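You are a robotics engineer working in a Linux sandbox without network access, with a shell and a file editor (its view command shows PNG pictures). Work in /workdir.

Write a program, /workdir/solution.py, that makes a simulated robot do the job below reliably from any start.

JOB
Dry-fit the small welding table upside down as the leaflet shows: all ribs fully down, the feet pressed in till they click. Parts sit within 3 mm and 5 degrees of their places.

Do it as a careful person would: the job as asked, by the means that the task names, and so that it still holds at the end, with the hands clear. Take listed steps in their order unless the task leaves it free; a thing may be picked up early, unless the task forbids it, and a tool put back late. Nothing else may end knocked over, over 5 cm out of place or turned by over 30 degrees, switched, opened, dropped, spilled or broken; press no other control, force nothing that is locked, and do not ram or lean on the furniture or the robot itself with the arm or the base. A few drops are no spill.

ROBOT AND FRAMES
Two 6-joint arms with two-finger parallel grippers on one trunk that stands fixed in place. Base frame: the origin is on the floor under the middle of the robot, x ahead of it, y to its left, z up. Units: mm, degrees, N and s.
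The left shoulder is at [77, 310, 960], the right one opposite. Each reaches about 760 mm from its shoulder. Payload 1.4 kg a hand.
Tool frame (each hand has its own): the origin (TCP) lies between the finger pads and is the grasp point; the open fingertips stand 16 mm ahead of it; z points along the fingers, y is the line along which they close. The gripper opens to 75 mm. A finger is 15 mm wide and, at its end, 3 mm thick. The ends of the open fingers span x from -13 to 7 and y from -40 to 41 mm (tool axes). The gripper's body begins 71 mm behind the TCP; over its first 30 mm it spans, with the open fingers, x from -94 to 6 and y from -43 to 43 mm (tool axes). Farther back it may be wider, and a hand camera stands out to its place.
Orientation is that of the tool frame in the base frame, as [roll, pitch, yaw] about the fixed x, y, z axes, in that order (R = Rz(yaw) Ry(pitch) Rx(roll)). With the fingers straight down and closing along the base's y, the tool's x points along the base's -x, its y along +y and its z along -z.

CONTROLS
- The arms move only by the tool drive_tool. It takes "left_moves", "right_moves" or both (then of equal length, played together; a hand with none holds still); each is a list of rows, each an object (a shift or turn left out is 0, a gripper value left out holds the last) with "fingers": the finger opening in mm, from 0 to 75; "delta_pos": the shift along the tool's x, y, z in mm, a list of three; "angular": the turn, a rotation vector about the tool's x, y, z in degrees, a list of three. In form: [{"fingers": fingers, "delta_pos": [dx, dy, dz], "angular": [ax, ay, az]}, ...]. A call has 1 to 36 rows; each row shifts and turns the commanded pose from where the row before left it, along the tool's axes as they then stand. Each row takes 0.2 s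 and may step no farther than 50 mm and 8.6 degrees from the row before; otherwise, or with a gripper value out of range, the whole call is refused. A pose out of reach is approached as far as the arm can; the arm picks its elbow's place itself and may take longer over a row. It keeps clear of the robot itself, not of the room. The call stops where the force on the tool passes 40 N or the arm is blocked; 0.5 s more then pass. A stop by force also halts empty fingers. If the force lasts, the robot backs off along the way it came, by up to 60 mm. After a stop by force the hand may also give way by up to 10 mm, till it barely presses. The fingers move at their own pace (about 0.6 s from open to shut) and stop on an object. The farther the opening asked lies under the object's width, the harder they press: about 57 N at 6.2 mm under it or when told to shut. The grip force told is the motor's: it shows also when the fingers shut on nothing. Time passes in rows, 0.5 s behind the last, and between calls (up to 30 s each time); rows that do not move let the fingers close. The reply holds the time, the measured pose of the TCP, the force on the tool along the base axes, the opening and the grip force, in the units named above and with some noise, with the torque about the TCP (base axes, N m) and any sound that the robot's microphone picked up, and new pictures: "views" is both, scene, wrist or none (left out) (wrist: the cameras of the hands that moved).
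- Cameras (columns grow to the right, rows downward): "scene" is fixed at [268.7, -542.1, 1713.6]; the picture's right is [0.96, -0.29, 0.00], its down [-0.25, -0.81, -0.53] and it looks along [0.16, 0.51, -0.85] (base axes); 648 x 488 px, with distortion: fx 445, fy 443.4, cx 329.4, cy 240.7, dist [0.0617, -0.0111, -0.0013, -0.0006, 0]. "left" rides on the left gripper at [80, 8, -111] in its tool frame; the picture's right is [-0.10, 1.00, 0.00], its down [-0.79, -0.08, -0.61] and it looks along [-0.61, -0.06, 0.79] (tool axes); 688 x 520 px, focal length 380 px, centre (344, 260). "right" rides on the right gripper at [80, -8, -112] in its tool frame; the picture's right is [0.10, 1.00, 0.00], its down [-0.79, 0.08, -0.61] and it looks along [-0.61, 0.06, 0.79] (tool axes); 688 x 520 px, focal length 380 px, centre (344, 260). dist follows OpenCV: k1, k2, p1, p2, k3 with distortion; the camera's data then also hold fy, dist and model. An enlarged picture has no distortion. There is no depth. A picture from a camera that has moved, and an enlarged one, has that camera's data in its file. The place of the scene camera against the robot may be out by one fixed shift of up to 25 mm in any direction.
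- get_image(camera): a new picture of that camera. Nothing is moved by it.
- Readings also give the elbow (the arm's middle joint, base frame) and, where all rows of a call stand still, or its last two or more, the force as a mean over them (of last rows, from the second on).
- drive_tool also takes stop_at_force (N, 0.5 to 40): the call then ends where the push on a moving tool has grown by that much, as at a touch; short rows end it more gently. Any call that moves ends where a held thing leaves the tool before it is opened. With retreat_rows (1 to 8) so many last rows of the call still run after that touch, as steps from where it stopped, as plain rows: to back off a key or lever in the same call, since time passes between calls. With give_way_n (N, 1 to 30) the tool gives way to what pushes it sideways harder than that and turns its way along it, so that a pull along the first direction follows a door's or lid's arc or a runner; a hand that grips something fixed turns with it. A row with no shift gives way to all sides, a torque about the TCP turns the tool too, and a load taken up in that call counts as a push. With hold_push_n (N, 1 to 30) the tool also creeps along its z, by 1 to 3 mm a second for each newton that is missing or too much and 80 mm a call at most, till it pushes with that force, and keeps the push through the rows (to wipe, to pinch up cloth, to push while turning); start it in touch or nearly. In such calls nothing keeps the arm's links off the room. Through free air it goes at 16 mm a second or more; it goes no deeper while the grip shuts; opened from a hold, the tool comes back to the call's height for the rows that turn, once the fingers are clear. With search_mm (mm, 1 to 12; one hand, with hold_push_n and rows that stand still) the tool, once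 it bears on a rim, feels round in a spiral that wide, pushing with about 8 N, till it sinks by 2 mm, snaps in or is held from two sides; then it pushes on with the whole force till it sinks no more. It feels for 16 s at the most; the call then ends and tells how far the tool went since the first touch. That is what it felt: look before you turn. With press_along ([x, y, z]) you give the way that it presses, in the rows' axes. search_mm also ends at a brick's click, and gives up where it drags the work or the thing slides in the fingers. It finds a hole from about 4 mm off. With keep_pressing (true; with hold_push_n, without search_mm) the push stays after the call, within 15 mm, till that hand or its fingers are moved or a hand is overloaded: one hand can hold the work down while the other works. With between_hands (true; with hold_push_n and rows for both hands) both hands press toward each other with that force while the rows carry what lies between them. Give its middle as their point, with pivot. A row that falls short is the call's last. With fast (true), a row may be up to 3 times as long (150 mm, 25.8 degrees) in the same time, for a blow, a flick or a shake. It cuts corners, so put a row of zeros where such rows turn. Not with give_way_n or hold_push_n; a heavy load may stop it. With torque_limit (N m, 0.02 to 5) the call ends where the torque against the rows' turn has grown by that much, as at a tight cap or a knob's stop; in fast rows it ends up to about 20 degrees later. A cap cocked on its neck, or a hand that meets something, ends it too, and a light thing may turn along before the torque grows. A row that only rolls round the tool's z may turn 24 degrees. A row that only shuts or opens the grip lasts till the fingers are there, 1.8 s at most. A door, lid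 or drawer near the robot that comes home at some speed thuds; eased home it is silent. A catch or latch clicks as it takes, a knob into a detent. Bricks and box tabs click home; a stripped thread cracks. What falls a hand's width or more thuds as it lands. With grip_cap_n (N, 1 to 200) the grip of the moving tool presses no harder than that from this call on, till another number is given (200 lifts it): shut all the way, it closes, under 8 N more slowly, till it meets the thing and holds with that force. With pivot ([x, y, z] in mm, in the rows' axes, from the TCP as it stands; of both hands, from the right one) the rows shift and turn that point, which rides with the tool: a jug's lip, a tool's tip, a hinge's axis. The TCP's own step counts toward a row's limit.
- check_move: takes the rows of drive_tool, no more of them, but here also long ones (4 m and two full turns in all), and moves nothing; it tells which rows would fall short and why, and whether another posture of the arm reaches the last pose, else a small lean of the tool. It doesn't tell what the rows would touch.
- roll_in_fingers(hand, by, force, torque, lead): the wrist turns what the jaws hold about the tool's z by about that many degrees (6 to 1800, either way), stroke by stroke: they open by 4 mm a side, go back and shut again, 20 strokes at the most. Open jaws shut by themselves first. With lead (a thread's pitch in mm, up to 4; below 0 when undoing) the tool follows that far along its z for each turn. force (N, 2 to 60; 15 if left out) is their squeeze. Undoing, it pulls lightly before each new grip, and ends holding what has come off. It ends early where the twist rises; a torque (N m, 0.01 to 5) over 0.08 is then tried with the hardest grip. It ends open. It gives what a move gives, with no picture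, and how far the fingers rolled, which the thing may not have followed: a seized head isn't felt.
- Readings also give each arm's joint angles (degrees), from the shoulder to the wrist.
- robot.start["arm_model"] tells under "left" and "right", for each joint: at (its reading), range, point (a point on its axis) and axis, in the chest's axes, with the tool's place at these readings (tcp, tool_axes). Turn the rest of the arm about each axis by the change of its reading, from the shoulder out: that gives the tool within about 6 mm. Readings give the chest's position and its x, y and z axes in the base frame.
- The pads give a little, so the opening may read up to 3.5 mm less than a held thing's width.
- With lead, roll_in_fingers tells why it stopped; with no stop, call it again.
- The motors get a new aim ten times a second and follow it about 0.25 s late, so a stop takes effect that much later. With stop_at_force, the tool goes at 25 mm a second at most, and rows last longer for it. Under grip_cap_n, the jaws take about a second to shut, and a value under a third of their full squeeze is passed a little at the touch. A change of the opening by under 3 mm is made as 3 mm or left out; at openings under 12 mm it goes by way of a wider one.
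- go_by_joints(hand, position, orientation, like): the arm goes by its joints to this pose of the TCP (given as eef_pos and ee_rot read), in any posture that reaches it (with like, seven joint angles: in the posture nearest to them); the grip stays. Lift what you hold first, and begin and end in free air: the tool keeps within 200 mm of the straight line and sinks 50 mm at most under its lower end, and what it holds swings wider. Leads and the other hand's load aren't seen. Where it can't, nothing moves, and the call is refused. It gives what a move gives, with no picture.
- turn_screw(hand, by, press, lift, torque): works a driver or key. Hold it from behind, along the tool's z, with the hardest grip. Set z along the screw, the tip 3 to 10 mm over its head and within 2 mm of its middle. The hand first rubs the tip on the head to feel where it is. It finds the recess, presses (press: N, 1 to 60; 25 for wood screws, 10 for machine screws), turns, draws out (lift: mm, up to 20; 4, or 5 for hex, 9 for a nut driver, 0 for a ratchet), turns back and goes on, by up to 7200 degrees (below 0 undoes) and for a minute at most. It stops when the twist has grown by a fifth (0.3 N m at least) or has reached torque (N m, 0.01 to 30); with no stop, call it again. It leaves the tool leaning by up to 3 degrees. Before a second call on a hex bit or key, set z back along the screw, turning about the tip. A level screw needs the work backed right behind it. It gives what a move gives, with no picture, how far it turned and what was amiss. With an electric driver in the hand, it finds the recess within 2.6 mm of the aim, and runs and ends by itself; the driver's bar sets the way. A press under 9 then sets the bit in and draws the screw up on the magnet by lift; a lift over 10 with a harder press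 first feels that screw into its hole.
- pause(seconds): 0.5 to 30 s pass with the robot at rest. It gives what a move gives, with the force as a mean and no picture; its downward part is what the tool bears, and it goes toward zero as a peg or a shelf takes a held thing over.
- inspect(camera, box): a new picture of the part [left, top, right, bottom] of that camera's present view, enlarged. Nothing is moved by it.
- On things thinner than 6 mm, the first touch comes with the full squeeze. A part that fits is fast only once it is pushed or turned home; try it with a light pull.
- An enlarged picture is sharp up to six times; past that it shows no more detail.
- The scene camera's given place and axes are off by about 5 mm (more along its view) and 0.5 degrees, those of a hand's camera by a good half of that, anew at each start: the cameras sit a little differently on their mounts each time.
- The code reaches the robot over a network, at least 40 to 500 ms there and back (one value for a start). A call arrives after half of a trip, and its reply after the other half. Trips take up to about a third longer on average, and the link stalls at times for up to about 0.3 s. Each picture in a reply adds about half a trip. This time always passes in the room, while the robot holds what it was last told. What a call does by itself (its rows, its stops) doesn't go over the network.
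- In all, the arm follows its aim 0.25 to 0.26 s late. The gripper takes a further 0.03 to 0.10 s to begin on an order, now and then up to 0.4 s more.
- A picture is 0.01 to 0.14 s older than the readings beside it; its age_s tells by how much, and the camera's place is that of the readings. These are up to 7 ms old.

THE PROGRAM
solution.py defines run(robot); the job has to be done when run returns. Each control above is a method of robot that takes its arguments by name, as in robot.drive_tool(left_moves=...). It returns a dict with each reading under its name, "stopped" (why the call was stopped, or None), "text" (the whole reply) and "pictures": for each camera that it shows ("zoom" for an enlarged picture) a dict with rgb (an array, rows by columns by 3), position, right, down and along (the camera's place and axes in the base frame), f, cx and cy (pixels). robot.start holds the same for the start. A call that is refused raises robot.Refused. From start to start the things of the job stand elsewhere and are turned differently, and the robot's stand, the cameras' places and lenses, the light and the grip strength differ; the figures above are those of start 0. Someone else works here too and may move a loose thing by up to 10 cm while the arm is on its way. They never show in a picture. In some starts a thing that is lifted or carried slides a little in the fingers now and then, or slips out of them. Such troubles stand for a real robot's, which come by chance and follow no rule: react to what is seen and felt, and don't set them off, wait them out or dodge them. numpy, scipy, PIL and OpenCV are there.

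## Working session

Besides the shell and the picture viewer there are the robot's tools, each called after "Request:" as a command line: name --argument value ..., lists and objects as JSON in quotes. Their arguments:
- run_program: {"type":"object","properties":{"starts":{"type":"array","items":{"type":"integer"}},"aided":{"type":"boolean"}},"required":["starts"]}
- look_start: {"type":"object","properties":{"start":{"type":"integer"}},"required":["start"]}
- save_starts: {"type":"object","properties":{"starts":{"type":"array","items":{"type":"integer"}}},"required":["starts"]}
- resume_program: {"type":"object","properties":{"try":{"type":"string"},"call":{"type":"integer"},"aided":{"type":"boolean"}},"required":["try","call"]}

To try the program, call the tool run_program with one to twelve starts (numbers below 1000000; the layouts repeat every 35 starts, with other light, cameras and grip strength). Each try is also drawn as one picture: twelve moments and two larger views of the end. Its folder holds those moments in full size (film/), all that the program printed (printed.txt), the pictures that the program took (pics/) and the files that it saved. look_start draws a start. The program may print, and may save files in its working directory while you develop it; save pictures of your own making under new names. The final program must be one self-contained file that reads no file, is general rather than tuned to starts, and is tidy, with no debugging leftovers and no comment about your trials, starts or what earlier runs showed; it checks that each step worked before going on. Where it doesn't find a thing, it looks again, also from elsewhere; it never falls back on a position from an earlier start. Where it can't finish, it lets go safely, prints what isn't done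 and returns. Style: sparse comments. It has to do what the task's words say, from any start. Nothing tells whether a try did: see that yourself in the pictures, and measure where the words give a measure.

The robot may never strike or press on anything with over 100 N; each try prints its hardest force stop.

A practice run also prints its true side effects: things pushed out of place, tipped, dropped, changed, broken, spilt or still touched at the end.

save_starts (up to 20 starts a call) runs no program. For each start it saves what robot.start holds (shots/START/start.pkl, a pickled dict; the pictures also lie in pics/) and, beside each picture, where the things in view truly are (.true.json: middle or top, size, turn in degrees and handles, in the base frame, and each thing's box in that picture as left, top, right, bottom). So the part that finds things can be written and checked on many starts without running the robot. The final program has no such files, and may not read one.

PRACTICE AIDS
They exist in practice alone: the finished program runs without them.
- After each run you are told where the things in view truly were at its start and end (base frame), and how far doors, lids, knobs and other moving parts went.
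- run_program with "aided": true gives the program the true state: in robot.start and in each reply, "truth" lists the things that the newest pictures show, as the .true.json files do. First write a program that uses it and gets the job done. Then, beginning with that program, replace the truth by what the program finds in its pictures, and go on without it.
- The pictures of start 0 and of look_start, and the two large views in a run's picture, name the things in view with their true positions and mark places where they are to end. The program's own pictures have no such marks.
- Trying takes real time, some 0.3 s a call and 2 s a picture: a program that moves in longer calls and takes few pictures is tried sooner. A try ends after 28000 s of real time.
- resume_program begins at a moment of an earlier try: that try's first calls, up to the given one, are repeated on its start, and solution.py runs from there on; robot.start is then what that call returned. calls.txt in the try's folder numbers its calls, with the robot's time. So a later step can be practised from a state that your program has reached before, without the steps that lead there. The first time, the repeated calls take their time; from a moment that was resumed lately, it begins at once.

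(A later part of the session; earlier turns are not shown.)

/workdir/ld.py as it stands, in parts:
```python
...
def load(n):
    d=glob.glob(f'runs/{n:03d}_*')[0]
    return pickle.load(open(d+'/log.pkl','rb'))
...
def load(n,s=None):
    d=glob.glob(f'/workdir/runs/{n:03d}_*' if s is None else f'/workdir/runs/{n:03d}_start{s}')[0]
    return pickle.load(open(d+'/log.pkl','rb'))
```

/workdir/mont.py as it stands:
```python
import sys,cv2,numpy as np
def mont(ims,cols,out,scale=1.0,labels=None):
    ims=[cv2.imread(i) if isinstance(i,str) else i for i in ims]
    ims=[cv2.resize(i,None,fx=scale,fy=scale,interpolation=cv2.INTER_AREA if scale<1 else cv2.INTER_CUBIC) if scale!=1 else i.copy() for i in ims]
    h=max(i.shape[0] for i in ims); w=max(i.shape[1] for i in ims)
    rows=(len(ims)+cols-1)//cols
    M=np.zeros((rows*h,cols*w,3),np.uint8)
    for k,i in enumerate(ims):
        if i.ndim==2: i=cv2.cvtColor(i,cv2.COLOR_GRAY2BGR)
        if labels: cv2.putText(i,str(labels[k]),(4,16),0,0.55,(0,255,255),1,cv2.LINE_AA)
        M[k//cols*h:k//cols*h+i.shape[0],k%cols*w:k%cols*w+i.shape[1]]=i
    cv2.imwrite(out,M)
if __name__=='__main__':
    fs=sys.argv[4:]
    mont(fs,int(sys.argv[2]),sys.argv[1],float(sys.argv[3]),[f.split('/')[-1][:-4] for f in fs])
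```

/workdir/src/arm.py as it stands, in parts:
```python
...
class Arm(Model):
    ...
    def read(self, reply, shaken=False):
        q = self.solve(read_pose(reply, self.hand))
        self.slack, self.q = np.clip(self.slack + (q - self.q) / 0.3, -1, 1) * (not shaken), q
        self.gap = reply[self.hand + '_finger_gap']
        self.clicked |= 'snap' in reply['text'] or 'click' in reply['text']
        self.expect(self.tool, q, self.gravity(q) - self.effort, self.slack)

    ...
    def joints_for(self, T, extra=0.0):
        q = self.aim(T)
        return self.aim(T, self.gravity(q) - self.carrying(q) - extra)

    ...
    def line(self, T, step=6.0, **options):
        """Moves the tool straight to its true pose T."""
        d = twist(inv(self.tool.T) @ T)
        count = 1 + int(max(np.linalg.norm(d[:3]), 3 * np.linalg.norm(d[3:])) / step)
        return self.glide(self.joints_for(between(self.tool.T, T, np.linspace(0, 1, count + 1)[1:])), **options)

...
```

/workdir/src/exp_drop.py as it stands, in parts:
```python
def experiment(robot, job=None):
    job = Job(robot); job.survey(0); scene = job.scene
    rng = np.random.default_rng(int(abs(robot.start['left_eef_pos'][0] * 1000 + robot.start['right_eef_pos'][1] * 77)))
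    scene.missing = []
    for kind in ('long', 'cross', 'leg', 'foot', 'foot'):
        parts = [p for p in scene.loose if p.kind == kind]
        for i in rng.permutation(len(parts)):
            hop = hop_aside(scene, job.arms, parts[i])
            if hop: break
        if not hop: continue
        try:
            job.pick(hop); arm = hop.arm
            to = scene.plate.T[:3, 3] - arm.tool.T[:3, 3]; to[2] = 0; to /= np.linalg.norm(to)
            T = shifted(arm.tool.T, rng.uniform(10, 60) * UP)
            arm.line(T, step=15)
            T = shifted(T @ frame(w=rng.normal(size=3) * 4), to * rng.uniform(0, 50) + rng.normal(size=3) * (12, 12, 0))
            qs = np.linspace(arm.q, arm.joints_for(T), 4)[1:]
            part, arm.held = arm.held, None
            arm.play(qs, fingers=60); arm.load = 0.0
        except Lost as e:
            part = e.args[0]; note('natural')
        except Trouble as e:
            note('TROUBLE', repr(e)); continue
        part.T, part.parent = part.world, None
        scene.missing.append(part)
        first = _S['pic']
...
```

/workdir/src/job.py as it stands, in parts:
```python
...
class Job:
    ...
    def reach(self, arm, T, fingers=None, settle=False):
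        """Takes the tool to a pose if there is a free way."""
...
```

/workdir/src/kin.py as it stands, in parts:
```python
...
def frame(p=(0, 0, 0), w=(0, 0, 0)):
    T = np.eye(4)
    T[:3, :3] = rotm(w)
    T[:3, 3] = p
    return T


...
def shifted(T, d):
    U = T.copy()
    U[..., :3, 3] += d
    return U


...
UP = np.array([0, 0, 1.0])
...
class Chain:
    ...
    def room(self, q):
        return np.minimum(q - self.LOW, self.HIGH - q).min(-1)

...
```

Request:
run_program --starts '[1,2,3,5,7,9,10,12]'

```text
start 1: the program ran to its end; ended at 446 s after 166 calls; force stops 0; side effects: none; picture: runs/028_start1/film.png
truly, at the start (base frame, mm): slotted table plate middle [421.0, -62.0, 743.0], turned -176.0 degrees; long tabbed rib middle [423.0, 329.0, 773.0], turned -8.0 degrees; long tabbed rib middle [418.0, 293.0, 773.0], turned -8.0 degrees; long tabbed rib middle [414.0, 257.0, 773.0], turned -8.0 degrees; long tabbed rib middle [409.0, 221.0, 773.0], turned -8.0 degrees; short cross rib middle [417.0, -214.0, 770.0], turned 2.0 degrees; short cross rib middle [419.0, -250.0, 770.0], turned 2.0 degrees; short cross rib middle [420.0, -286.0, 770.0], turned 2.0 degrees; short cross rib middle [421.0, -322.0, 770.0], turned 2.0 degrees; short cross rib middle [423.0, -357.0, 770.0], turned 2.0 degrees; short cross rib middle [424.0, -393.0, 770.0], turned 2.0 degrees; square tube leg middle [303.0, 448.0, 800.0], turned -100.0 degrees; square tube leg middle [289.0, 139.0, 800.0], turned -22.0 degrees; square tube leg middle [231.0, 172.0, 800.0], turned -163.0 degrees; square tube leg middle [286.0, 534.0, 800.0], turned -6.0 degrees; push-in foot middle [229.0, 102.0, 752.0], turned 137.0 degrees
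truly, at the end (base frame, mm): slotted table plate middle [421.0, -62.0, 743.0], turned -176.0 degrees; long tabbed rib middle [423.0, 329.0, 773.0], turned -8.0 degrees; long tabbed rib middle [418.0, 293.0, 773.0], turned -8.0 degrees; long tabbed rib middle [414.0, 257.0, 773.0], turned -8.0 degrees; long tabbed rib middle [410.0, 221.0, 773.0], turned -8.0 degrees; short cross rib middle [417.0, -213.0, 770.0], turned 2.0 degrees; short cross rib middle [419.0, -249.0, 770.0], turned 2.0 degrees; short cross rib middle [420.0, -285.0, 770.0], turned 2.0 degrees; short cross rib middle [421.0, -321.0, 770.0], turned 2.0 degrees; short cross rib middle [428.0, -358.0, 770.0], turned 2.0 degrees; short cross rib middle [424.0, -393.0, 770.0], turned 2.0 degrees; square tube leg middle [303.0, 448.0, 800.0], turned -100.0 degrees; square tube leg middle [289.0, 139.0, 800.0], turned -22.0 degrees; square tube leg middle [231.0, 172.0, 800.0], turned -163.0 degrees; square tube leg middle [286.0, 535.0, 800.0], turned -6.0 degrees; push-in foot middle [216.0, 84.0, 755.0], turned 135.0 degrees

start 2: the program ran to its end; ended at 408 s after 145 calls; force stops 0; side effects: none; picture: runs/028_start2/film.png
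truly, at the start (base frame, mm): slotted table plate middle [425.0, -123.0, 743.0], turned 168.0 degrees; long tabbed rib middle [507.0, 244.0, 773.0], turned -3.0 degrees; long tabbed rib middle [505.0, 208.0, 773.0], turned -3.0 degrees; long tabbed rib middle [503.0, 172.0, 773.0], turned -3.0 degrees; long tabbed rib middle [502.0, 136.0, 773.0], turned -3.0 degrees; short cross rib middle [479.0, -320.0, 770.0], turned -16.0 degrees; short cross rib middle [469.0, -355.0, 770.0], turned -16.0 degrees; short cross rib middle [459.0, -389.0, 770.0], turned -16.0 degrees; short cross rib middle [449.0, -424.0, 770.0], turned -16.0 degrees; short cross rib middle [438.0, -458.0, 770.0], turned -16.0 degrees; short cross rib middle [428.0, -493.0, 770.0], turned -16.0 degrees; square tube leg middle [355.0, 301.0, 800.0], turned -39.0 degrees; square tube leg middle [575.0, 41.0, 800.0], turned -84.0 degrees; square tube leg middle [316.0, 385.0, 800.0], turned -84.0 degrees; square tube leg middle [280.0, 285.0, 800.0], turned -50.0 degrees; push-in foot middle [285.0, -527.0, 752.0], turned -144.0 degrees
truly, at the end (base frame, mm): slotted table plate middle [425.0, -123.0, 743.0], turned 168.0 degrees; long tabbed rib middle [507.0, 244.0, 773.0], turned -3.0 degrees; long tabbed rib middle [510.0, 206.0, 773.0], turned -3.0 degrees; long tabbed rib middle [503.0, 172.0, 773.0], turned -3.0 degrees; long tabbed rib middle [502.0, 136.0, 773.0], turned -3.0 degrees; short cross rib middle [479.0, -320.0, 770.0], turned -16.0 degrees; short cross rib middle [469.0, -355.0, 770.0], turned -16.0 degrees; short cross rib middle [459.0, -389.0, 770.0], turned -16.0 degrees; short cross rib middle [449.0, -424.0, 770.0], turned -16.0 degrees; short cross rib middle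 [437.0, -458.0, 770.0], turned -16.0 degrees; short cross rib middle [428.0, -493.0, 770.0], turned -16.0 degrees; square tube leg middle [356.0, 301.0, 800.0], turned -39.0 degrees; square tube leg middle [575.0, 41.0, 800.0], turned -84.0 degrees; square tube leg middle [316.0, 385.0, 800.0], turned -84.0 degrees; square tube leg middle [280.0, 285.0, 800.0], turned -50.0 degrees; push-in foot middle [335.0, -602.0, 752.0], turned -145.0 degrees

start 3: the program ran to its end; ended at 404 s after 150 calls; force stops 0; side effects: none; picture: runs/028_start3/film.png
truly, at the start (base frame, mm): slotted table plate middle [438.0, -8.0, 743.0], turned 4.0 degrees; long tabbed rib middle [427.0, 281.0, 773.0], turned 24.0 degrees; long tabbed rib middle [441.0, 248.0, 773.0], turned 24.0 degrees; long tabbed rib middle [456.0, 215.0, 773.0], turned 24.0 degrees; long tabbed rib middle [470.0, 182.0, 773.0], turned 24.0 degrees; short cross rib middle [488.0, -242.0, 770.0], turned -2.0 degrees; short cross rib middle [486.0, -278.0, 770.0], turned -2.0 degrees; short cross rib middle [485.0, -314.0, 770.0], turned -2.0 degrees; short cross rib middle [484.0, -350.0, 770.0], turned -2.0 degrees; short cross rib middle [483.0, -386.0, 770.0], turned -2.0 degrees; short cross rib middle [482.0, -422.0, 770.0], turned -2.0 degrees; square tube leg middle [371.0, 482.0, 800.0], turned 94.0 degrees; square tube leg middle [570.0, 386.0, 800.0], turned 105.0 degrees; square tube leg middle [306.0, 388.0, 800.0], turned 80.0 degrees; square tube leg middle [402.0, 385.0, 800.0], turned -79.0 degrees; push-in foot middle [241.0, 81.0, 752.0], turned -139.0 degrees
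truly, at the end (base frame, mm): slotted table plate middle [438.0, -8.0, 743.0], turned 4.0 degrees; long tabbed rib middle [427.0, 282.0, 773.0], turned 24.0 degrees; long tabbed rib middle [441.0, 248.0, 773.0], turned 24.0 degrees; long tabbed rib middle [456.0, 215.0, 773.0], turned 24.0 degrees; long tabbed rib middle [470.0, 182.0, 773.0], turned 24.0 degrees; short cross rib middle [488.0, -242.0, 770.0], turned -2.0 degrees; short cross rib middle [486.0, -278.0, 770.0], turned -2.0 degrees; short cross rib middle [486.0, -330.0, 776.0], turned -2.0 degrees; short cross rib middle [484.0, -351.0, 770.0], turned -2.0 degrees; short cross rib middle [483.0, -386.0, 770.0], turned -2.0 degrees; short cross rib middle [482.0, -422.0, 770.0], turned -2.0 degrees; square tube leg middle [371.0, 482.0, 800.0], turned 94.0 degrees; square tube leg middle [570.0, 386.0, 800.0], turned 105.0 degrees; square tube leg middle [306.0, 388.0, 800.0], turned 80.0 degrees; square tube leg middle [404.0, 385.0, 800.0], turned -79.0 degrees; push-in foot middle [242.0, 80.0, 752.0], turned -139.0 degrees

start 5: the program ran to its end; ended at 494 s after 162 calls; force stops 0; side effects: none; picture: runs/028_start5/film.png
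truly, at the start (base frame, mm): slotted table plate middle [540.0, 7.0, 743.0], turned 38.0 degrees; long tabbed rib middle [465.0, 335.0, 773.0], turned -2.0 degrees; long tabbed rib middle [464.0, 300.0, 773.0], turned -2.0 degrees; long tabbed rib middle [462.0, 264.0, 773.0], turned -2.0 degrees; long tabbed rib middle [461.0, 228.0, 773.0], turned -2.0 degrees; short cross rib middle [566.0, -242.0, 770.0], turned 8.0 degrees; short cross rib middle [571.0, -277.0, 770.0], turned 8.0 degrees; short cross rib middle [575.0, -313.0, 770.0], turned 8.0 degrees; short cross rib middle [580.0, -349.0, 770.0], turned 8.0 degrees; short cross rib middle [585.0, -384.0, 770.0], turned 8.0 degrees; short cross rib middle [590.0, -420.0, 770.0], turned 8.0 degrees; square tube leg middle [592.0, 417.0, 800.0], turned -130.0 degrees; square tube leg middle [776.0, 294.0, 800.0], turned 97.0 degrees; square tube leg middle [502.0, 446.0, 800.0], turned 15.0 degrees; square tube leg middle [709.0, 399.0, 800.0], turned 153.0 degrees; push-in foot middle [324.0, 136.0, 752.0], turned -30.0 degrees
truly, at the end (base frame, mm): slotted table plate middle [540.0, 7.0, 743.0], turned 38.0 degrees; long tabbed rib middle [465.0, 335.0, 773.0], turned -2.0 degrees; long tabbed rib middle [463.0, 299.0, 773.0], turned -2.0 degrees; long tabbed rib middle [462.0, 264.0, 773.0], turned -2.0 degrees; long tabbed rib middle [461.0, 228.0, 773.0], turned -2.0 degrees; short cross rib middle [566.0, -242.0, 770.0], turned 8.0 degrees; short cross rib middle [570.0, -277.0, 770.0], turned 8.0 degrees; short cross rib middle [575.0, -313.0, 770.0], turned 8.0 degrees; short cross rib middle [578.0, -349.0, 770.0], turned 7.0 degrees; short cross rib middle [585.0, -384.0, 770.0], turned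 8.0 degrees; short cross rib middle [590.0, -420.0, 770.0], turned 8.0 degrees; square tube leg middle [592.0, 417.0, 800.0], turned -130.0 degrees; square tube leg middle [776.0, 294.0, 800.0], turned 97.0 degrees; square tube leg middle [631.0, 446.0, 755.0], turned 138.0 degrees; push-in foot middle [325.0, 136.0, 752.0], turned -29.0 degrees; push-in foot middle [364.0, -248.0, 752.0], turned 81.0 degrees

start 7: the program ran to its end; ended at 453 s after 164 calls; force stops 0; side effects: none; picture: runs/028_start7/film.png
truly, at the start (base frame, mm): slotted table plate middle [443.0, -20.0, 743.0], turned -85.0 degrees; long tabbed rib middle [506.0, 359.0, 773.0], turned -7.0 degrees; long tabbed rib middle [501.0, 323.0, 773.0], turned -7.0 degrees; long tabbed rib middle [497.0, 287.0, 773.0], turned -7.0 degrees; long tabbed rib middle [492.0, 252.0, 773.0], turned -7.0 degrees; short cross rib middle [494.0, -224.0, 770.0], turned 3.0 degrees; short cross rib middle [495.0, -260.0, 770.0], turned 3.0 degrees; short cross rib middle [497.0, -296.0, 770.0], turned 3.0 degrees; short cross rib middle [499.0, -332.0, 770.0], turned 3.0 degrees; short cross rib middle [501.0, -368.0, 770.0], turned 3.0 degrees; short cross rib middle [503.0, -403.0, 770.0], turned 3.0 degrees; square tube leg middle [520.0, 476.0, 800.0], turned 11.0 degrees; square tube leg middle [373.0, 182.0, 800.0], turned 168.0 degrees; square tube leg middle [428.0, 490.0, 800.0], turned 6.0 degrees; square tube leg middle [656.0, 88.0, 800.0], turned 12.0 degrees; push-in foot middle [272.0, 23.0, 752.0], turned -41.0 degrees
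truly, at the end (base frame, mm): slotted table plate middle [443.0, -20.0, 743.0], turned -85.0 degrees; long tabbed rib middle [506.0, 359.0, 773.0], turned -7.0 degrees; long tabbed rib middle [501.0, 323.0, 773.0], turned -7.0 degrees; long tabbed rib middle [489.0, 282.0, 791.0], turned -6.0 degrees; long tabbed rib middle [492.0, 252.0, 773.0], turned -7.0 degrees; short cross rib middle [494.0, -224.0, 770.0], turned 3.0 degrees; short cross rib middle [495.0, -260.0, 770.0], turned 3.0 degrees; short cross rib middle [497.0, -296.0, 770.0], turned 3.0 degrees; short cross rib middle [499.0, -332.0, 770.0], turned 3.0 degrees; short cross rib middle [501.0, -368.0, 770.0], turned 3.0 degrees; short cross rib middle [503.0, -403.0, 770.0], turned 3.0 degrees; square tube leg middle [520.0, 476.0, 800.0], turned 11.0 degrees; square tube leg middle [373.0, 182.0, 800.0], turned 168.0 degrees; square tube leg middle [427.0, 489.0, 800.0], turned 8.0 degrees; square tube leg middle [656.0, 88.0, 800.0], turned 12.0 degrees; push-in foot middle [289.0, -94.0, 752.0], turned 44.0 degrees

start 9: the program ran to its end; ended at 437 s after 165 calls; force stops 0; side effects: none; picture: runs/028_start9/film.png
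truly, at the start (base frame, mm): slotted table plate middle [442.0, -16.0, 743.0], turned -85.0 degrees; long tabbed rib middle [408.0, 301.0, 773.0], turned 8.0 degrees; long tabbed rib middle [413.0, 266.0, 773.0], turned 8.0 degrees; long tabbed rib middle [418.0, 230.0, 773.0], turned 8.0 degrees; long tabbed rib middle [423.0, 194.0, 773.0], turned 8.0 degrees; short cross rib middle [460.0, -210.0, 770.0], turned 0.0 degrees; short cross rib middle [460.0, -246.0, 770.0], turned 0.0 degrees; short cross rib middle [460.0, -282.0, 770.0], turned 0.0 degrees; short cross rib middle [460.0, -318.0, 770.0], turned 0.0 degrees; short cross rib middle [460.0, -354.0, 770.0], turned 0.0 degrees; short cross rib middle [460.0, -390.0, 770.0], turned 0.0 degrees; square tube leg middle [564.0, 388.0, 800.0], turned 43.0 degrees; square tube leg middle [214.0, 291.0, 800.0], turned -109.0 degrees; square tube leg middle [390.0, 481.0, 800.0], turned 64.0 degrees; square tube leg middle [257.0, 435.0, 800.0], turned 138.0 degrees; push-in foot middle [302.0, -408.0, 752.0], turned 12.0 degrees
truly, at the end (base frame, mm): slotted table plate middle [442.0, -16.0, 743.0], turned -85.0 degrees; long tabbed rib middle [408.0, 300.0, 773.0], turned 8.0 degrees; long tabbed rib middle [413.0, 266.0, 773.0], turned 8.0 degrees; long tabbed rib middle [418.0, 230.0, 773.0], turned 8.0 degrees; long tabbed rib middle [422.0, 194.0, 773.0], turned 8.0 degrees; short cross rib middle [460.0, -210.0, 770.0], turned 0.0 degrees; short cross rib middle [458.0, -246.0, 770.0], turned 0.0 degrees; short cross rib middle [460.0, -282.0, 770.0], turned 0.0 degrees; short cross rib middle [460.0, -318.0, 770.0], turned 0.0 degrees; short cross rib middle [460.0, -354.0, 770.0], turned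 0.0 degrees; short cross rib middle [460.0, -390.0, 770.0], turned 0.0 degrees; square tube leg middle [471.0, 381.0, 755.0], turned 110.0 degrees; square tube leg middle [214.0, 291.0, 800.0], turned -109.0 degrees; square tube leg middle [390.0, 481.0, 800.0], turned 64.0 degrees; push-in foot middle [304.0, -410.0, 752.0], turned 11.0 degrees; push-in foot middle [261.0, -49.0, 752.0], turned -115.0 degrees

start 10: the program ran to its end; ended at 453 s after 165 calls; force stops 0; side effects: none; picture: runs/028_start10/film.png
truly, at the start (base frame, mm): slotted table plate middle [444.0, -46.0, 743.0], turned -6.0 degrees; long tabbed rib middle [444.0, 307.0, 773.0], turned -1.0 degrees; long tabbed rib middle [444.0, 271.0, 773.0], turned -1.0 degrees; long tabbed rib middle [443.0, 235.0, 773.0], turned -1.0 degrees; long tabbed rib middle [443.0, 199.0, 773.0], turned -1.0 degrees; short cross rib middle [552.0, -241.0, 770.0], turned -14.0 degrees; short cross rib middle [543.0, -276.0, 770.0], turned -14.0 degrees; short cross rib middle [535.0, -311.0, 770.0], turned -14.0 degrees; short cross rib middle [526.0, -346.0, 770.0], turned -14.0 degrees; short cross rib middle [517.0, -381.0, 770.0], turned -14.0 degrees; short cross rib middle [508.0, -416.0, 770.0], turned -14.0 degrees; square tube leg middle [281.0, 386.0, 800.0], turned -78.0 degrees; square tube leg middle [407.0, 138.0, 800.0], turned 43.0 degrees; square tube leg middle [494.0, 125.0, 800.0], turned -97.0 degrees; square tube leg middle [494.0, 411.0, 800.0], turned -156.0 degrees; push-in foot middle [319.0, -368.0, 752.0], turned 169.0 degrees
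truly, at the end (base frame, mm): slotted table plate middle [444.0, -46.0, 743.0], turned -6.0 degrees; long tabbed rib middle [447.0, 306.0, 773.0], turned -1.0 degrees; long tabbed rib middle [444.0, 271.0, 773.0], turned -1.0 degrees; long tabbed rib middle [443.0, 235.0, 773.0], turned -1.0 degrees; long tabbed rib middle [443.0, 199.0, 773.0], turned -1.0 degrees; short cross rib middle [552.0, -241.0, 770.0], turned -14.0 degrees; short cross rib middle [543.0, -276.0, 770.0], turned -14.0 degrees; short cross rib middle [535.0, -311.0, 770.0], turned -14.0 degrees; short cross rib middle [526.0, -346.0, 770.0], turned -14.0 degrees; short cross rib middle [517.0, -381.0, 770.0], turned -14.0 degrees; short cross rib middle [509.0, -416.0, 770.0], turned -14.0 degrees; square tube leg middle [281.0, 386.0, 800.0], turned -78.0 degrees; square tube leg middle [407.0, 138.0, 800.0], turned 43.0 degrees; square tube leg middle [495.0, 126.0, 800.0], turned -97.0 degrees; square tube leg middle [494.0, 411.0, 800.0], turned -156.0 degrees; push-in foot middle [321.0, -368.0, 752.0], turned 169.0 degrees

start 12: the program ran to its end; ended at 425 s after 166 calls; force stops 0; side effects: none; picture: runs/028_start12/film.png
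truly, at the start (base frame, mm): slotted table plate middle [524.0, 11.0, 743.0], turned -93.0 degrees; long tabbed rib middle [461.0, 336.0, 773.0], turned 2.0 degrees; long tabbed rib middle [462.0, 300.0, 773.0], turned 2.0 degrees; long tabbed rib middle [464.0, 264.0, 773.0], turned 2.0 degrees; long tabbed rib middle [465.0, 228.0, 773.0], turned 2.0 degrees; short cross rib middle [566.0, -250.0, 770.0], turned 4.0 degrees; short cross rib middle [569.0, -286.0, 770.0], turned 4.0 degrees; short cross rib middle [571.0, -322.0, 770.0], turned 4.0 degrees; short cross rib middle [574.0, -358.0, 770.0], turned 4.0 degrees; short cross rib middle [577.0, -393.0, 770.0], turned 4.0 degrees; short cross rib middle [580.0, -429.0, 770.0], turned 4.0 degrees; square tube leg middle [662.0, 389.0, 800.0], turned -130.0 degrees; square tube leg middle [563.0, 416.0, 800.0], turned -153.0 degrees; square tube leg middle [429.0, 409.0, 800.0], turned 25.0 degrees; square tube leg middle [350.0, 451.0, 800.0], turned 143.0 degrees; push-in foot middle [680.0, -154.0, 752.0], turned 112.0 degrees
truly, at the end (base frame, mm): slotted table plate middle [524.0, 11.0, 743.0], turned -93.0 degrees; long tabbed rib middle [461.0, 335.0, 773.0], turned 2.0 degrees; long tabbed rib middle [463.0, 299.0, 773.0], turned 2.0 degrees; long tabbed rib middle [464.0, 264.0, 773.0], turned 2.0 degrees; long tabbed rib middle [465.0, 228.0, 773.0], turned 2.0 degrees; short cross rib middle [566.0, -250.0, 770.0], turned 4.0 degrees; short cross rib middle [569.0, -286.0, 770.0], turned 4.0 degrees; short cross rib middle [570.0, -321.0, 770.0], turned 4.0 degrees; short cross rib middle [574.0, -358.0, 770.0], turned 4.0 degrees; short cross rib middle [577.0, -393.0, 770.0], turned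 4.0 degrees; short cross rib middle [580.0, -429.0, 770.0], turned 4.0 degrees; square tube leg middle [662.0, 389.0, 800.0], turned -130.0 degrees; square tube leg middle [565.0, 426.0, 800.0], turned -156.0 degrees; square tube leg middle [513.0, 393.0, 755.0], turned -40.0 degrees; square tube leg middle [350.0, 451.0, 800.0], turned 143.0 degrees; push-in foot middle [676.0, -155.0, 752.0], turned 112.0 degrees
```

```bash
cd /workdir && python - <<'E'
s=open('src/exp_drop.py').read()
s=s.replace("('long', 'cross', 'leg', 'foot', 'foot')","('foot', 'foot', 'leg', 'long', 'cross', 'foot', 'cross', 'long', 'leg', 'foot')")
s=s.replace("""            T = shifted(T @ frame(w=rng.normal(size=3) * 4), to * rng.uniform(0, 50) + rng.normal(size=3) * (12, 12, 0))
            qs = np.linspace(arm.q, arm.joints_for(T), 4)[1:]
""","""            U = T @ frame(w=rng.normal(size=3) * ((25, 25, 10) if kind == 'foot' else (7, 4, 8)))
            U = shifted(U, to * rng.uniform(0, 90) + rng.normal(size=3) * (12, 12, 0) + 10 * UP)
            if arm.room(arm.joints_for(U)) < 3 or not job.reach(arm, U):
                U = shifted(T, to * 25); arm.line(U)
            qs = np.array([arm.q] * 3)
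""")
open('src/exp_drop.py','w').write(s)
E
```

```text
(no output)
```

Request:
run_program --starts '[14,17,21,25]'

```text
start 14: the program ran to its end; ended at 535 s after 190 calls; force stops 0; side effects: none; picture: runs/029_start14/film.png
truly, at the start (base frame, mm): slotted table plate middle [502.0, 6.0, 743.0], turned 95.0 degrees; long tabbed rib middle [479.0, 315.0, 773.0], turned -6.0 degrees; long tabbed rib middle [475.0, 279.0, 773.0], turned -6.0 degrees; long tabbed rib middle [471.0, 243.0, 773.0], turned -6.0 degrees; long tabbed rib middle [468.0, 207.0, 773.0], turned -6.0 degrees; short cross rib middle [483.0, -194.0, 770.0], turned 7.0 degrees; short cross rib middle [487.0, -229.0, 770.0], turned 7.0 degrees; short cross rib middle [492.0, -265.0, 770.0], turned 7.0 degrees; short cross rib middle [497.0, -301.0, 770.0], turned 7.0 degrees; short cross rib middle [501.0, -336.0, 770.0], turned 7.0 degrees; short cross rib middle [506.0, -372.0, 770.0], turned 7.0 degrees; square tube leg middle [662.0, 309.0, 800.0], turned -10.0 degrees; square tube leg middle [530.0, 414.0, 800.0], turned -24.0 degrees; square tube leg middle [340.0, 385.0, 800.0], turned 42.0 degrees; square tube leg middle [404.0, 406.0, 800.0], turned 171.0 degrees; push-in foot middle [348.0, -514.0, 752.0], turned 76.0 degrees
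truly, at the end (base frame, mm): slotted table plate middle [514.0, -51.0, 743.0], turned 83.0 degrees; long tabbed rib middle [466.0, 231.0, 770.0], turned -7.0 degrees; long tabbed rib middle [513.0, 189.0, 773.0], turned -8.0 degrees; long tabbed rib middle [519.0, 152.0, 773.0], turned -7.0 degrees; long tabbed rib middle [515.0, 116.0, 773.0], turned -7.0 degrees; short cross rib middle [488.0, -225.0, 770.0], turned 0.0 degrees; short cross rib middle [486.0, -259.0, 770.0], turned 0.0 degrees; short cross rib middle [486.0, -296.0, 770.0], turned 0.0 degrees; short cross rib middle [486.0, -331.0, 770.0], turned 0.0 degrees; short cross rib middle [486.0, -368.0, 770.0], turned 0.0 degrees; short cross rib middle [486.0, -404.0, 770.0], turned 0.0 degrees; square tube leg middle [438.0, 253.0, 801.0], turned -7.0 degrees; square tube leg middle [530.0, 414.0, 800.0], turned -24.0 degrees; square tube leg middle [297.0, 432.0, 755.0], turned 43.0 degrees; square tube leg middle [480.0, 382.0, 755.0], turned 177.0 degrees; push-in foot middle [370.0, -541.0, 755.0], turned 46.0 degrees

start 17: the program ran to its end; ended at 852 s after 285 calls; force stops 0; side effects: st foot3 on the floor; picture: runs/029_start17/film.png
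truly, at the start (base frame, mm): slotted table plate middle [499.0, -51.0, 743.0], turned -90.0 degrees; long tabbed rib middle [362.0, 264.0, 773.0], turned 13.0 degrees; long tabbed rib middle [370.0, 229.0, 773.0], turned 13.0 degrees; long tabbed rib middle [378.0, 194.0, 773.0], turned 13.0 degrees; long tabbed rib middle [386.0, 159.0, 773.0], turned 13.0 degrees; short cross rib middle [539.0, -243.0, 770.0], turned 2.0 degrees; short cross rib middle [540.0, -279.0, 770.0], turned 2.0 degrees; short cross rib middle [542.0, -315.0, 770.0], turned 2.0 degrees; short cross rib middle [543.0, -351.0, 770.0], turned 2.0 degrees; short cross rib middle [544.0, -387.0, 770.0], turned 2.0 degrees; short cross rib middle [545.0, -423.0, 770.0], turned 2.0 degrees; square tube leg middle [331.0, 335.0, 800.0], turned 97.0 degrees; square tube leg middle [611.0, 354.0, 800.0], turned 30.0 degrees; square tube leg middle [586.0, 174.0, 800.0], turned 108.0 degrees; square tube leg middle [444.0, 399.0, 800.0], turned -169.0 degrees; push-in foot middle [349.0, -463.0, 752.0], turned 10.0 degrees
truly, at the end (base frame, mm): slotted table plate middle [499.0, -51.0, 743.0], turned -90.0 degrees; long tabbed rib middle [360.0, 264.0, 773.0], turned 13.0 degrees; long tabbed rib middle [369.0, 231.0, 773.0], turned 13.0 degrees; long tabbed rib middle [401.0, 122.0, 747.0], turned 13.0 degrees; long tabbed rib middle [391.0, 119.0, 742.0], turned 13.0 degrees; short cross rib middle [539.0, -243.0, 770.0], turned 2.0 degrees; short cross rib middle [540.0, -279.0, 770.0], turned 2.0 degrees; short cross rib middle [542.0, -314.0, 770.0], turned 2.0 degrees; short cross rib middle [539.0, -265.0, 788.0], turned 7.0 degrees; short cross rib middle [526.0, -335.0, 776.0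], turned 2.0 degrees; short cross rib middle [545.0, -423.0, 770.0], turned 2.0 degrees; square tube leg middle [331.0, 335.0, 800.0], turned 97.0 degrees; square tube leg middle [571.0, 307.0, 755.0], turned 40.0 degrees; square tube leg middle [586.0, 174.0, 800.0], turned 108.0 degrees; square tube leg middle [466.0, 315.0, 793.0], turned -174.0 degrees; push-in foot middle [360.0, -443.0, 755.0], turned 31.0 degrees

start 21: the program ran to its end; ended at 712 s after 227 calls; force stops 0; side effects: st leg3 on the floor; picture: runs/029_start21/film.png
truly, at the start (base frame, mm): slotted table plate middle [464.0, -67.0, 743.0], turned 3.0 degrees; long tabbed rib middle [432.0, 210.0, 773.0], turned -13.0 degrees; long tabbed rib middle [423.0, 175.0, 773.0], turned -13.0 degrees; long tabbed rib middle [415.0, 140.0, 773.0], turned -13.0 degrees; long tabbed rib middle [407.0, 105.0, 773.0], turned -13.0 degrees; short cross rib middle [529.0, -290.0, 770.0], turned 7.0 degrees; short cross rib middle [534.0, -326.0, 770.0], turned 7.0 degrees; short cross rib middle [538.0, -361.0, 770.0], turned 7.0 degrees; short cross rib middle [543.0, -397.0, 770.0], turned 7.0 degrees; short cross rib middle [547.0, -433.0, 770.0], turned 7.0 degrees; short cross rib middle [552.0, -469.0, 770.0], turned 7.0 degrees; square tube leg middle [469.0, 286.0, 800.0], turned 20.0 degrees; square tube leg middle [537.0, 443.0, 800.0], turned 3.0 degrees; square tube leg middle [593.0, 414.0, 800.0], turned -54.0 degrees; square tube leg middle [291.0, 363.0, 800.0], turned -45.0 degrees; push-in foot middle [527.0, -213.0, 752.0], turned -8.0 degrees
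truly, at the end (base frame, mm): slotted table plate middle [464.0, -67.0, 743.0], turned 3.0 degrees; long tabbed rib middle [432.0, 210.0, 773.0], turned -13.0 degrees; long tabbed rib middle [424.0, 175.0, 773.0], turned -13.0 degrees; long tabbed rib middle [415.0, 123.0, 780.0], turned -13.0 degrees; long tabbed rib middle [408.0, 103.0, 773.0], turned -13.0 degrees; short cross rib middle [529.0, -289.0, 770.0], turned 7.0 degrees; short cross rib middle [529.0, -273.0, 778.0], turned 13.0 degrees; short cross rib middle [538.0, -362.0, 770.0], turned 7.0 degrees; short cross rib middle [552.0, -343.0, 782.0], turned 7.0 degrees; short cross rib middle [547.0, -432.0, 770.0], turned 7.0 degrees; short cross rib middle [552.0, -468.0, 770.0], turned 7.0 degrees; square tube leg middle [469.0, 286.0, 800.0], turned 20.0 degrees; square tube leg middle [574.0, 369.0, 800.0], turned 47.0 degrees; square tube leg middle [593.0, 414.0, 800.0], turned -54.0 degrees; square tube leg middle [359.0, 406.0, 15.0], turned -77.0 degrees; push-in foot middle [527.0, -213.0, 752.0], turned -8.0 degrees

start 25: the program ran to its end; ended at 790 s after 290 calls; force stops 0; side effects: none; picture: runs/029_start25/film.png
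truly, at the start (base frame, mm): slotted table plate middle [396.0, 1.0, 743.0], turned -10.0 degrees; long tabbed rib middle [437.0, 278.0, 773.0], turned -6.0 degrees; long tabbed rib middle [434.0, 242.0, 773.0], turned -6.0 degrees; long tabbed rib middle [430.0, 207.0, 773.0], turned -6.0 degrees; long tabbed rib middle [426.0, 171.0, 773.0], turned -6.0 degrees; short cross rib middle [488.0, -256.0, 770.0], turned -6.0 degrees; short cross rib middle [484.0, -292.0, 770.0], turned -6.0 degrees; short cross rib middle [481.0, -328.0, 770.0], turned -6.0 degrees; short cross rib middle [477.0, -364.0, 770.0], turned -6.0 degrees; short cross rib middle [474.0, -400.0, 770.0], turned -6.0 degrees; short cross rib middle [470.0, -436.0, 770.0], turned -6.0 degrees; square tube leg middle [336.0, 386.0, 800.0], turned 89.0 degrees; square tube leg middle [252.0, 397.0, 800.0], turned 62.0 degrees; square tube leg middle [436.0, 402.0, 800.0], turned -97.0 degrees; square tube leg middle [230.0, 310.0, 800.0], turned 15.0 degrees; push-in foot middle [284.0, -533.0, 752.0], turned -20.0 degrees
truly, at the end (base frame, mm): slotted table plate middle [396.0, 1.0, 743.0], turned -10.0 degrees; long tabbed rib middle [433.0, 262.0, 780.0], turned -6.0 degrees; long tabbed rib middle [433.0, 241.0, 773.0], turned -6.0 degrees; long tabbed rib middle [424.0, 112.0, 747.0], turned -6.0 degrees; long tabbed rib middle [426.0, 171.0, 773.0], turned -6.0 degrees; short cross rib middle [488.0, -256.0, 770.0], turned -6.0 degrees; short cross rib middle [485.0, -291.0, 770.0], turned -6.0 degrees; short cross rib middle [449.0, -313.0, 788.0], turned -4.0 degrees; short cross rib middle [453.0, -295.0, 786.0], turned -6.0 degrees; short cross rib middle [474.0, -400.0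, 770.0], turned -6.0 degrees; short cross rib middle [471.0, -436.0, 770.0], turned -6.0 degrees; square tube leg middle [336.0, 386.0, 800.0], turned 89.0 degrees; square tube leg middle [245.0, 275.0, 755.0], turned 87.0 degrees; square tube leg middle [436.0, 402.0, 800.0], turned -97.0 degrees; square tube leg middle [212.0, 218.0, 755.0], turned 2.0 degrees; push-in foot middle [226.0, -484.0, 755.0], turned 9.0 degrees
```

```bash
cd /workdir && grep -E 'DROP|TROUBLE|REPLY|CRASH|natural|gather' runs/029_start14/log.txt | cut -c1-200; tail -8 runs/029_start14/log.txt | cut -c1-150
```

```text
50 87 gather long 0 [33.0 32.4 31.4 29.6]
50 87 gather cross 0 [37.8 37.7 37.2 36.7 36.1 35.6]
50 87 gather leg 0 [23.2 22.8 20.6 20.3 9.2 6.2]
50 87 gather foot 0 [27.9 27.7 27.4 26.4]
73 167 DROP foot 24 29 [384.1 -480.7 829.7]
96 236 DROP foot 31 36 [390.8 -393.4 800.4]
120 309 DROP leg 38 43 [625.9 232.0 928.8]
122 317 TROUBLE Trouble('a part is not where it was')
130 343 TROUBLE Trouble('the grip missed')
153 415 DROP foot 47 52 [379.6 -341.8 810.4]
155 424 TROUBLE Trouble('a part is not where it was')
158 435 TROUBLE Trouble('a part is not where it was')
180 501 DROP leg 56 61 [398.8 382.9 918.1]
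188 530 TROUBLE Trouble('the grip missed')
183 514 spot foot 0.70 38.96 0.51 [0.8 0.6 0.0 0.0 0.6 -9.2] #62
184 519   still [-0.5 -0.3 -0.0] [-0.1 0.3 -0.4 2.1 -0.2 -3.2]
185 525 at grasp [7.3 -11.5 8.2 -2.5 -1.3 -0.1]
186 526 gripped 0.00 [5.4 -7.8 4.6 -2.0 -1.3 0.1]
188 530 TROUBLE Trouble('the grip missed')
188 530 go left 2 40.00
189 531 go right 43 38.06
190 535 END cpu 23.77
```

View /workdir/runs/029_start14/film.png

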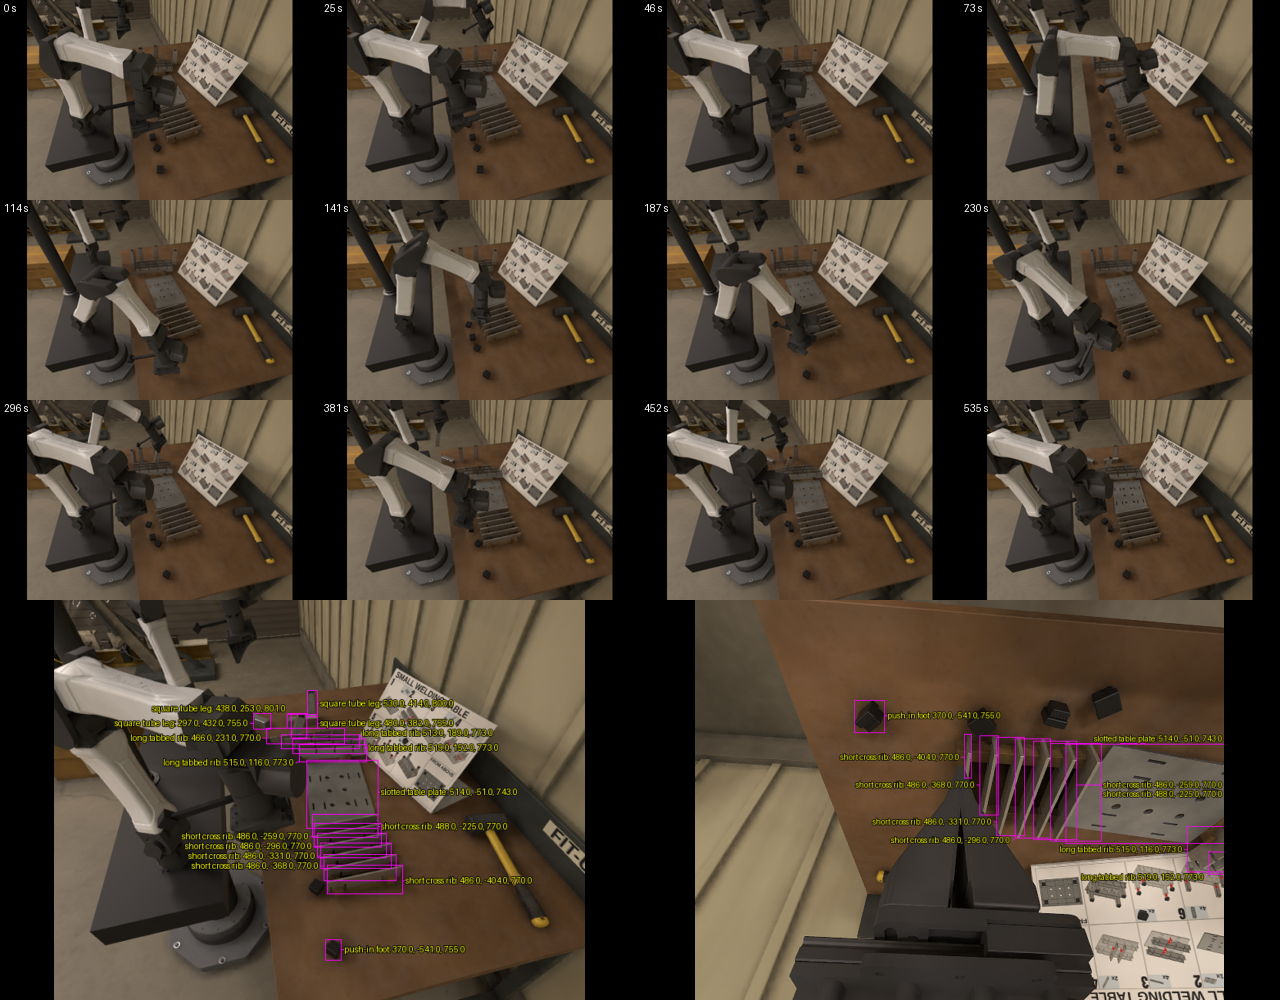

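```bash
cd /workdir && grep -E '^(9[6-9]|1[01][0-9]|12[0-9]) ' runs/029_start14/log.txt | cut -c1-120; ls runs/029_start14/pics/*.png | sed -n '38,48p' | xargs -n1 basename | tr '\n' ' '; python mont.py v/m.png 3 0.62 $(ls runs/029_start14/pics/*.png | sed -n '40,45p')
```

```text
96 236 DROP foot 31 36 [390.8 -393.4 800.4]
96 236 go right 25 40.00
97 241 go left 44 17.09
99 248 spot leg 1.00 49.74 1.00 [-0.5 -0.1 -0.7 -0.4 0.0 0.1] #37
100 252   still [-2.0 0.2 -3.2] [0.6 1.6 2.0 2.2 0.4 -1.1]
101 256   still [-0.6 0.2 -2.5] [0.0 1.2 3.0 -2.7 -1.1 -0.6]
102 262 at grasp [-1.5 0.1 -4.5 -0.3 0.7 0.3]
103 263 gripped 29.40 [-1.6 0.0 -4.5 -0.1 0.7 0.3]
105 266 go left 32 16.25
107 271 go right 2 40.00
108 272 go left 34 40.00
110 278 go left 39 40.00
112 285 go left 16 40.00
114 290 go left 20 40.00
116 296 go left 29 40.00
118 303 go left 23 40.00
120 309 DROP leg 38 43 [625.9 232.0 928.8]
120 309 go left 49 23.69
122 317 spot long 0.33 68.57 0.02 [0.2 -0.5 -0.1 -0.9 0.3 0.4] #44
122 317 TROUBLE Trouble('a part is not where it was')
122 317 go left 37 40.00
123 321 go right 52 21.78
125 329 spot cross 0.64 100.05 0.36 [-1.8 -3.3 -0.0 1.5 0.0 -0.8] #45
126 333   still [-0.5 -0.5 -2.1] [-0.2 1.7 2.5 -3.0 1.0 0.6]
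127 338 at grasp [-4.6 0.5 21.8 0.3 0.7 0.2]
128 340 gripped 0.00 [-3.9 4.3 22.0 1.2 0.6 0.2]
119_right.png 121_right.png 125_left.png 138_left.png 140_left.png 142_left.png 145_left.png 147_left.png 149_left.png 152_left.png 155_right.png 
```

View /workdir/v/m.png

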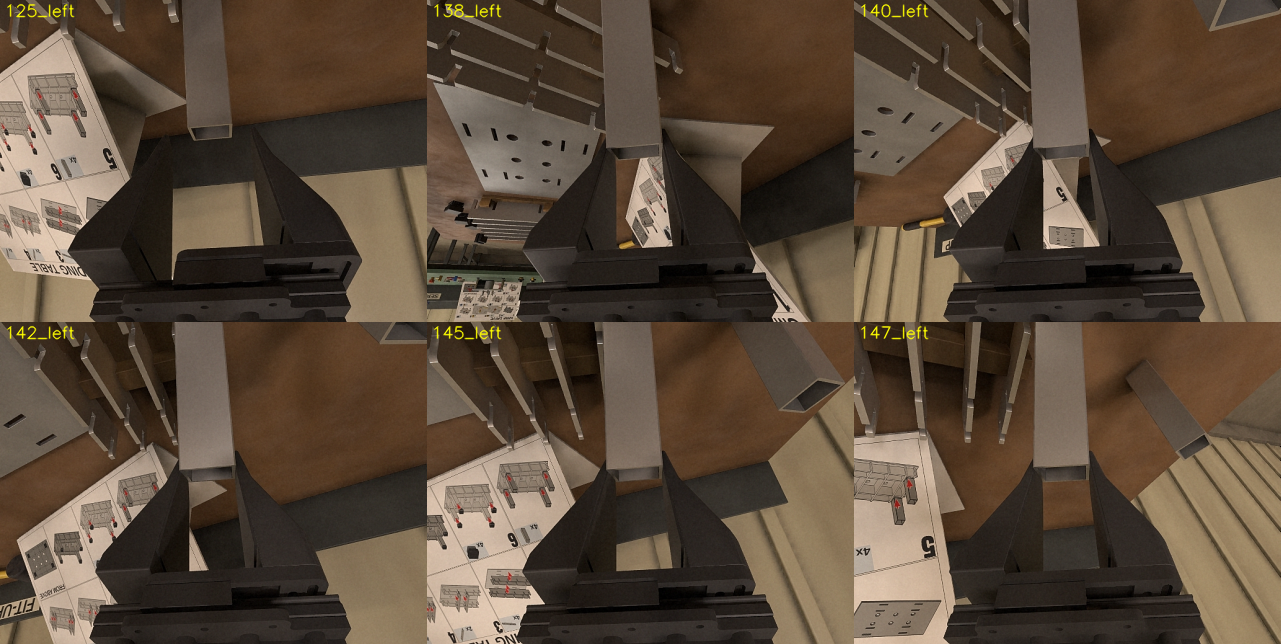

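```bash
cd /workdir && sed -n 103,111p runs/029_start14/calls.txt; python -c "
import pickle,numpy as np
E=pickle.load(open('runs/029_start14/events.pkl','rb'))
print([(e['pic'],e['gap']) for e in E if 36<=e['pic']<=45])"; for s in 17 21 25; do grep -E 'DROP|TROUBLE|REPLY|CRASH|natural' runs/029_start$s/log.txt | cut -c1-70; done
```

```text
103 263.0 s drive_tool
104 264.6 s drive_tool
105 265.8 s drive_tool
106 269.6 s drive_tool
107 270.8 s drive_tool
108 271.7 s drive_tool
109 277.9 s drive_tool
110 278.1 s get_image
111 284.8 s drive_tool
[(36, 0.0), (37, 50.2), (38, 29.3), (39, 29.3), (40, 29.3), (41, 29.3), (42, 29.4), (43, 29.3), (44, 29.3), (45, 22.0)]
60 135 REPLY drive_tool None heard: thud
73 179 DROP foot 24 29 [290.5 -342.7 831.9]
97 260 DROP foot 31 36 [356.4 -435.4 813.0]
121 333 DROP leg 38 43 [614.4 332.3 910.0]
144 405 DROP long 45 50 [387.2 132.6 894.1]
167 478 DROP cross 52 57 [546.3 -271.8 858.6]
190 553 DROP foot 59 64 [373.5 -335.6 848.1]
213 625 DROP cross 66 71 [531.3 -336.6 868.0]
237 704 DROP long 73 78 [403.0 127.7 896.7]
259 772 DROP leg 80 85 [460.2 367.1 907.6]
283 848 DROP foot 87 92 [293.8 -498.0 800.7]
52 119 TROUBLE Trouble('a part is not where it was')
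75 197 DROP foot 25 30 [412.4 -216.3 848.6]
99 275 DROP leg 32 37 [534.2 403.8 899.7]
121 348 DROP long 39 44 [417.1 125.5 896.5]
145 430 DROP cross 46 51 [561.7 -328.8 888.5]
168 508 DROP foot 53 58 [485.2 -498.9 791.9]
191 586 DROP cross 60 65 [556.7 -261.9 849.3]
199 619 TROUBLE Trouble('the grip missed')
208 646 REPLY drive_tool None heard: thud
222 694 DROP leg 68 73 [304.6 329.9 912.2]
225 707 TROUBLE Trouble('a part is not where it was')
73 161 DROP foot 24 29 [295.6 -512.1 818.4]
96 229 DROP foot 31 36 [308.5 -213.3 820.1]
120 294 DROP leg 38 43 [210.1 318.3 916.9]
144 362 DROP long 45 50 [419.6 141.2 881.7]
168 432 DROP cross 52 57 [458.1 -299.7 868.6]
192 501 DROP foot 59 64 [306.5 -441.4 820.9]
216 570 DROP cross 66 71 [457.6 -312.1 860.3]
240 639 DROP long 73 78 [412.4 237.3 864.1]
263 706 DROP leg 80 85 [227.0 374.9 926.3]
288 784 DROP foot 87 92 [296.6 -162.3 850.6]
```

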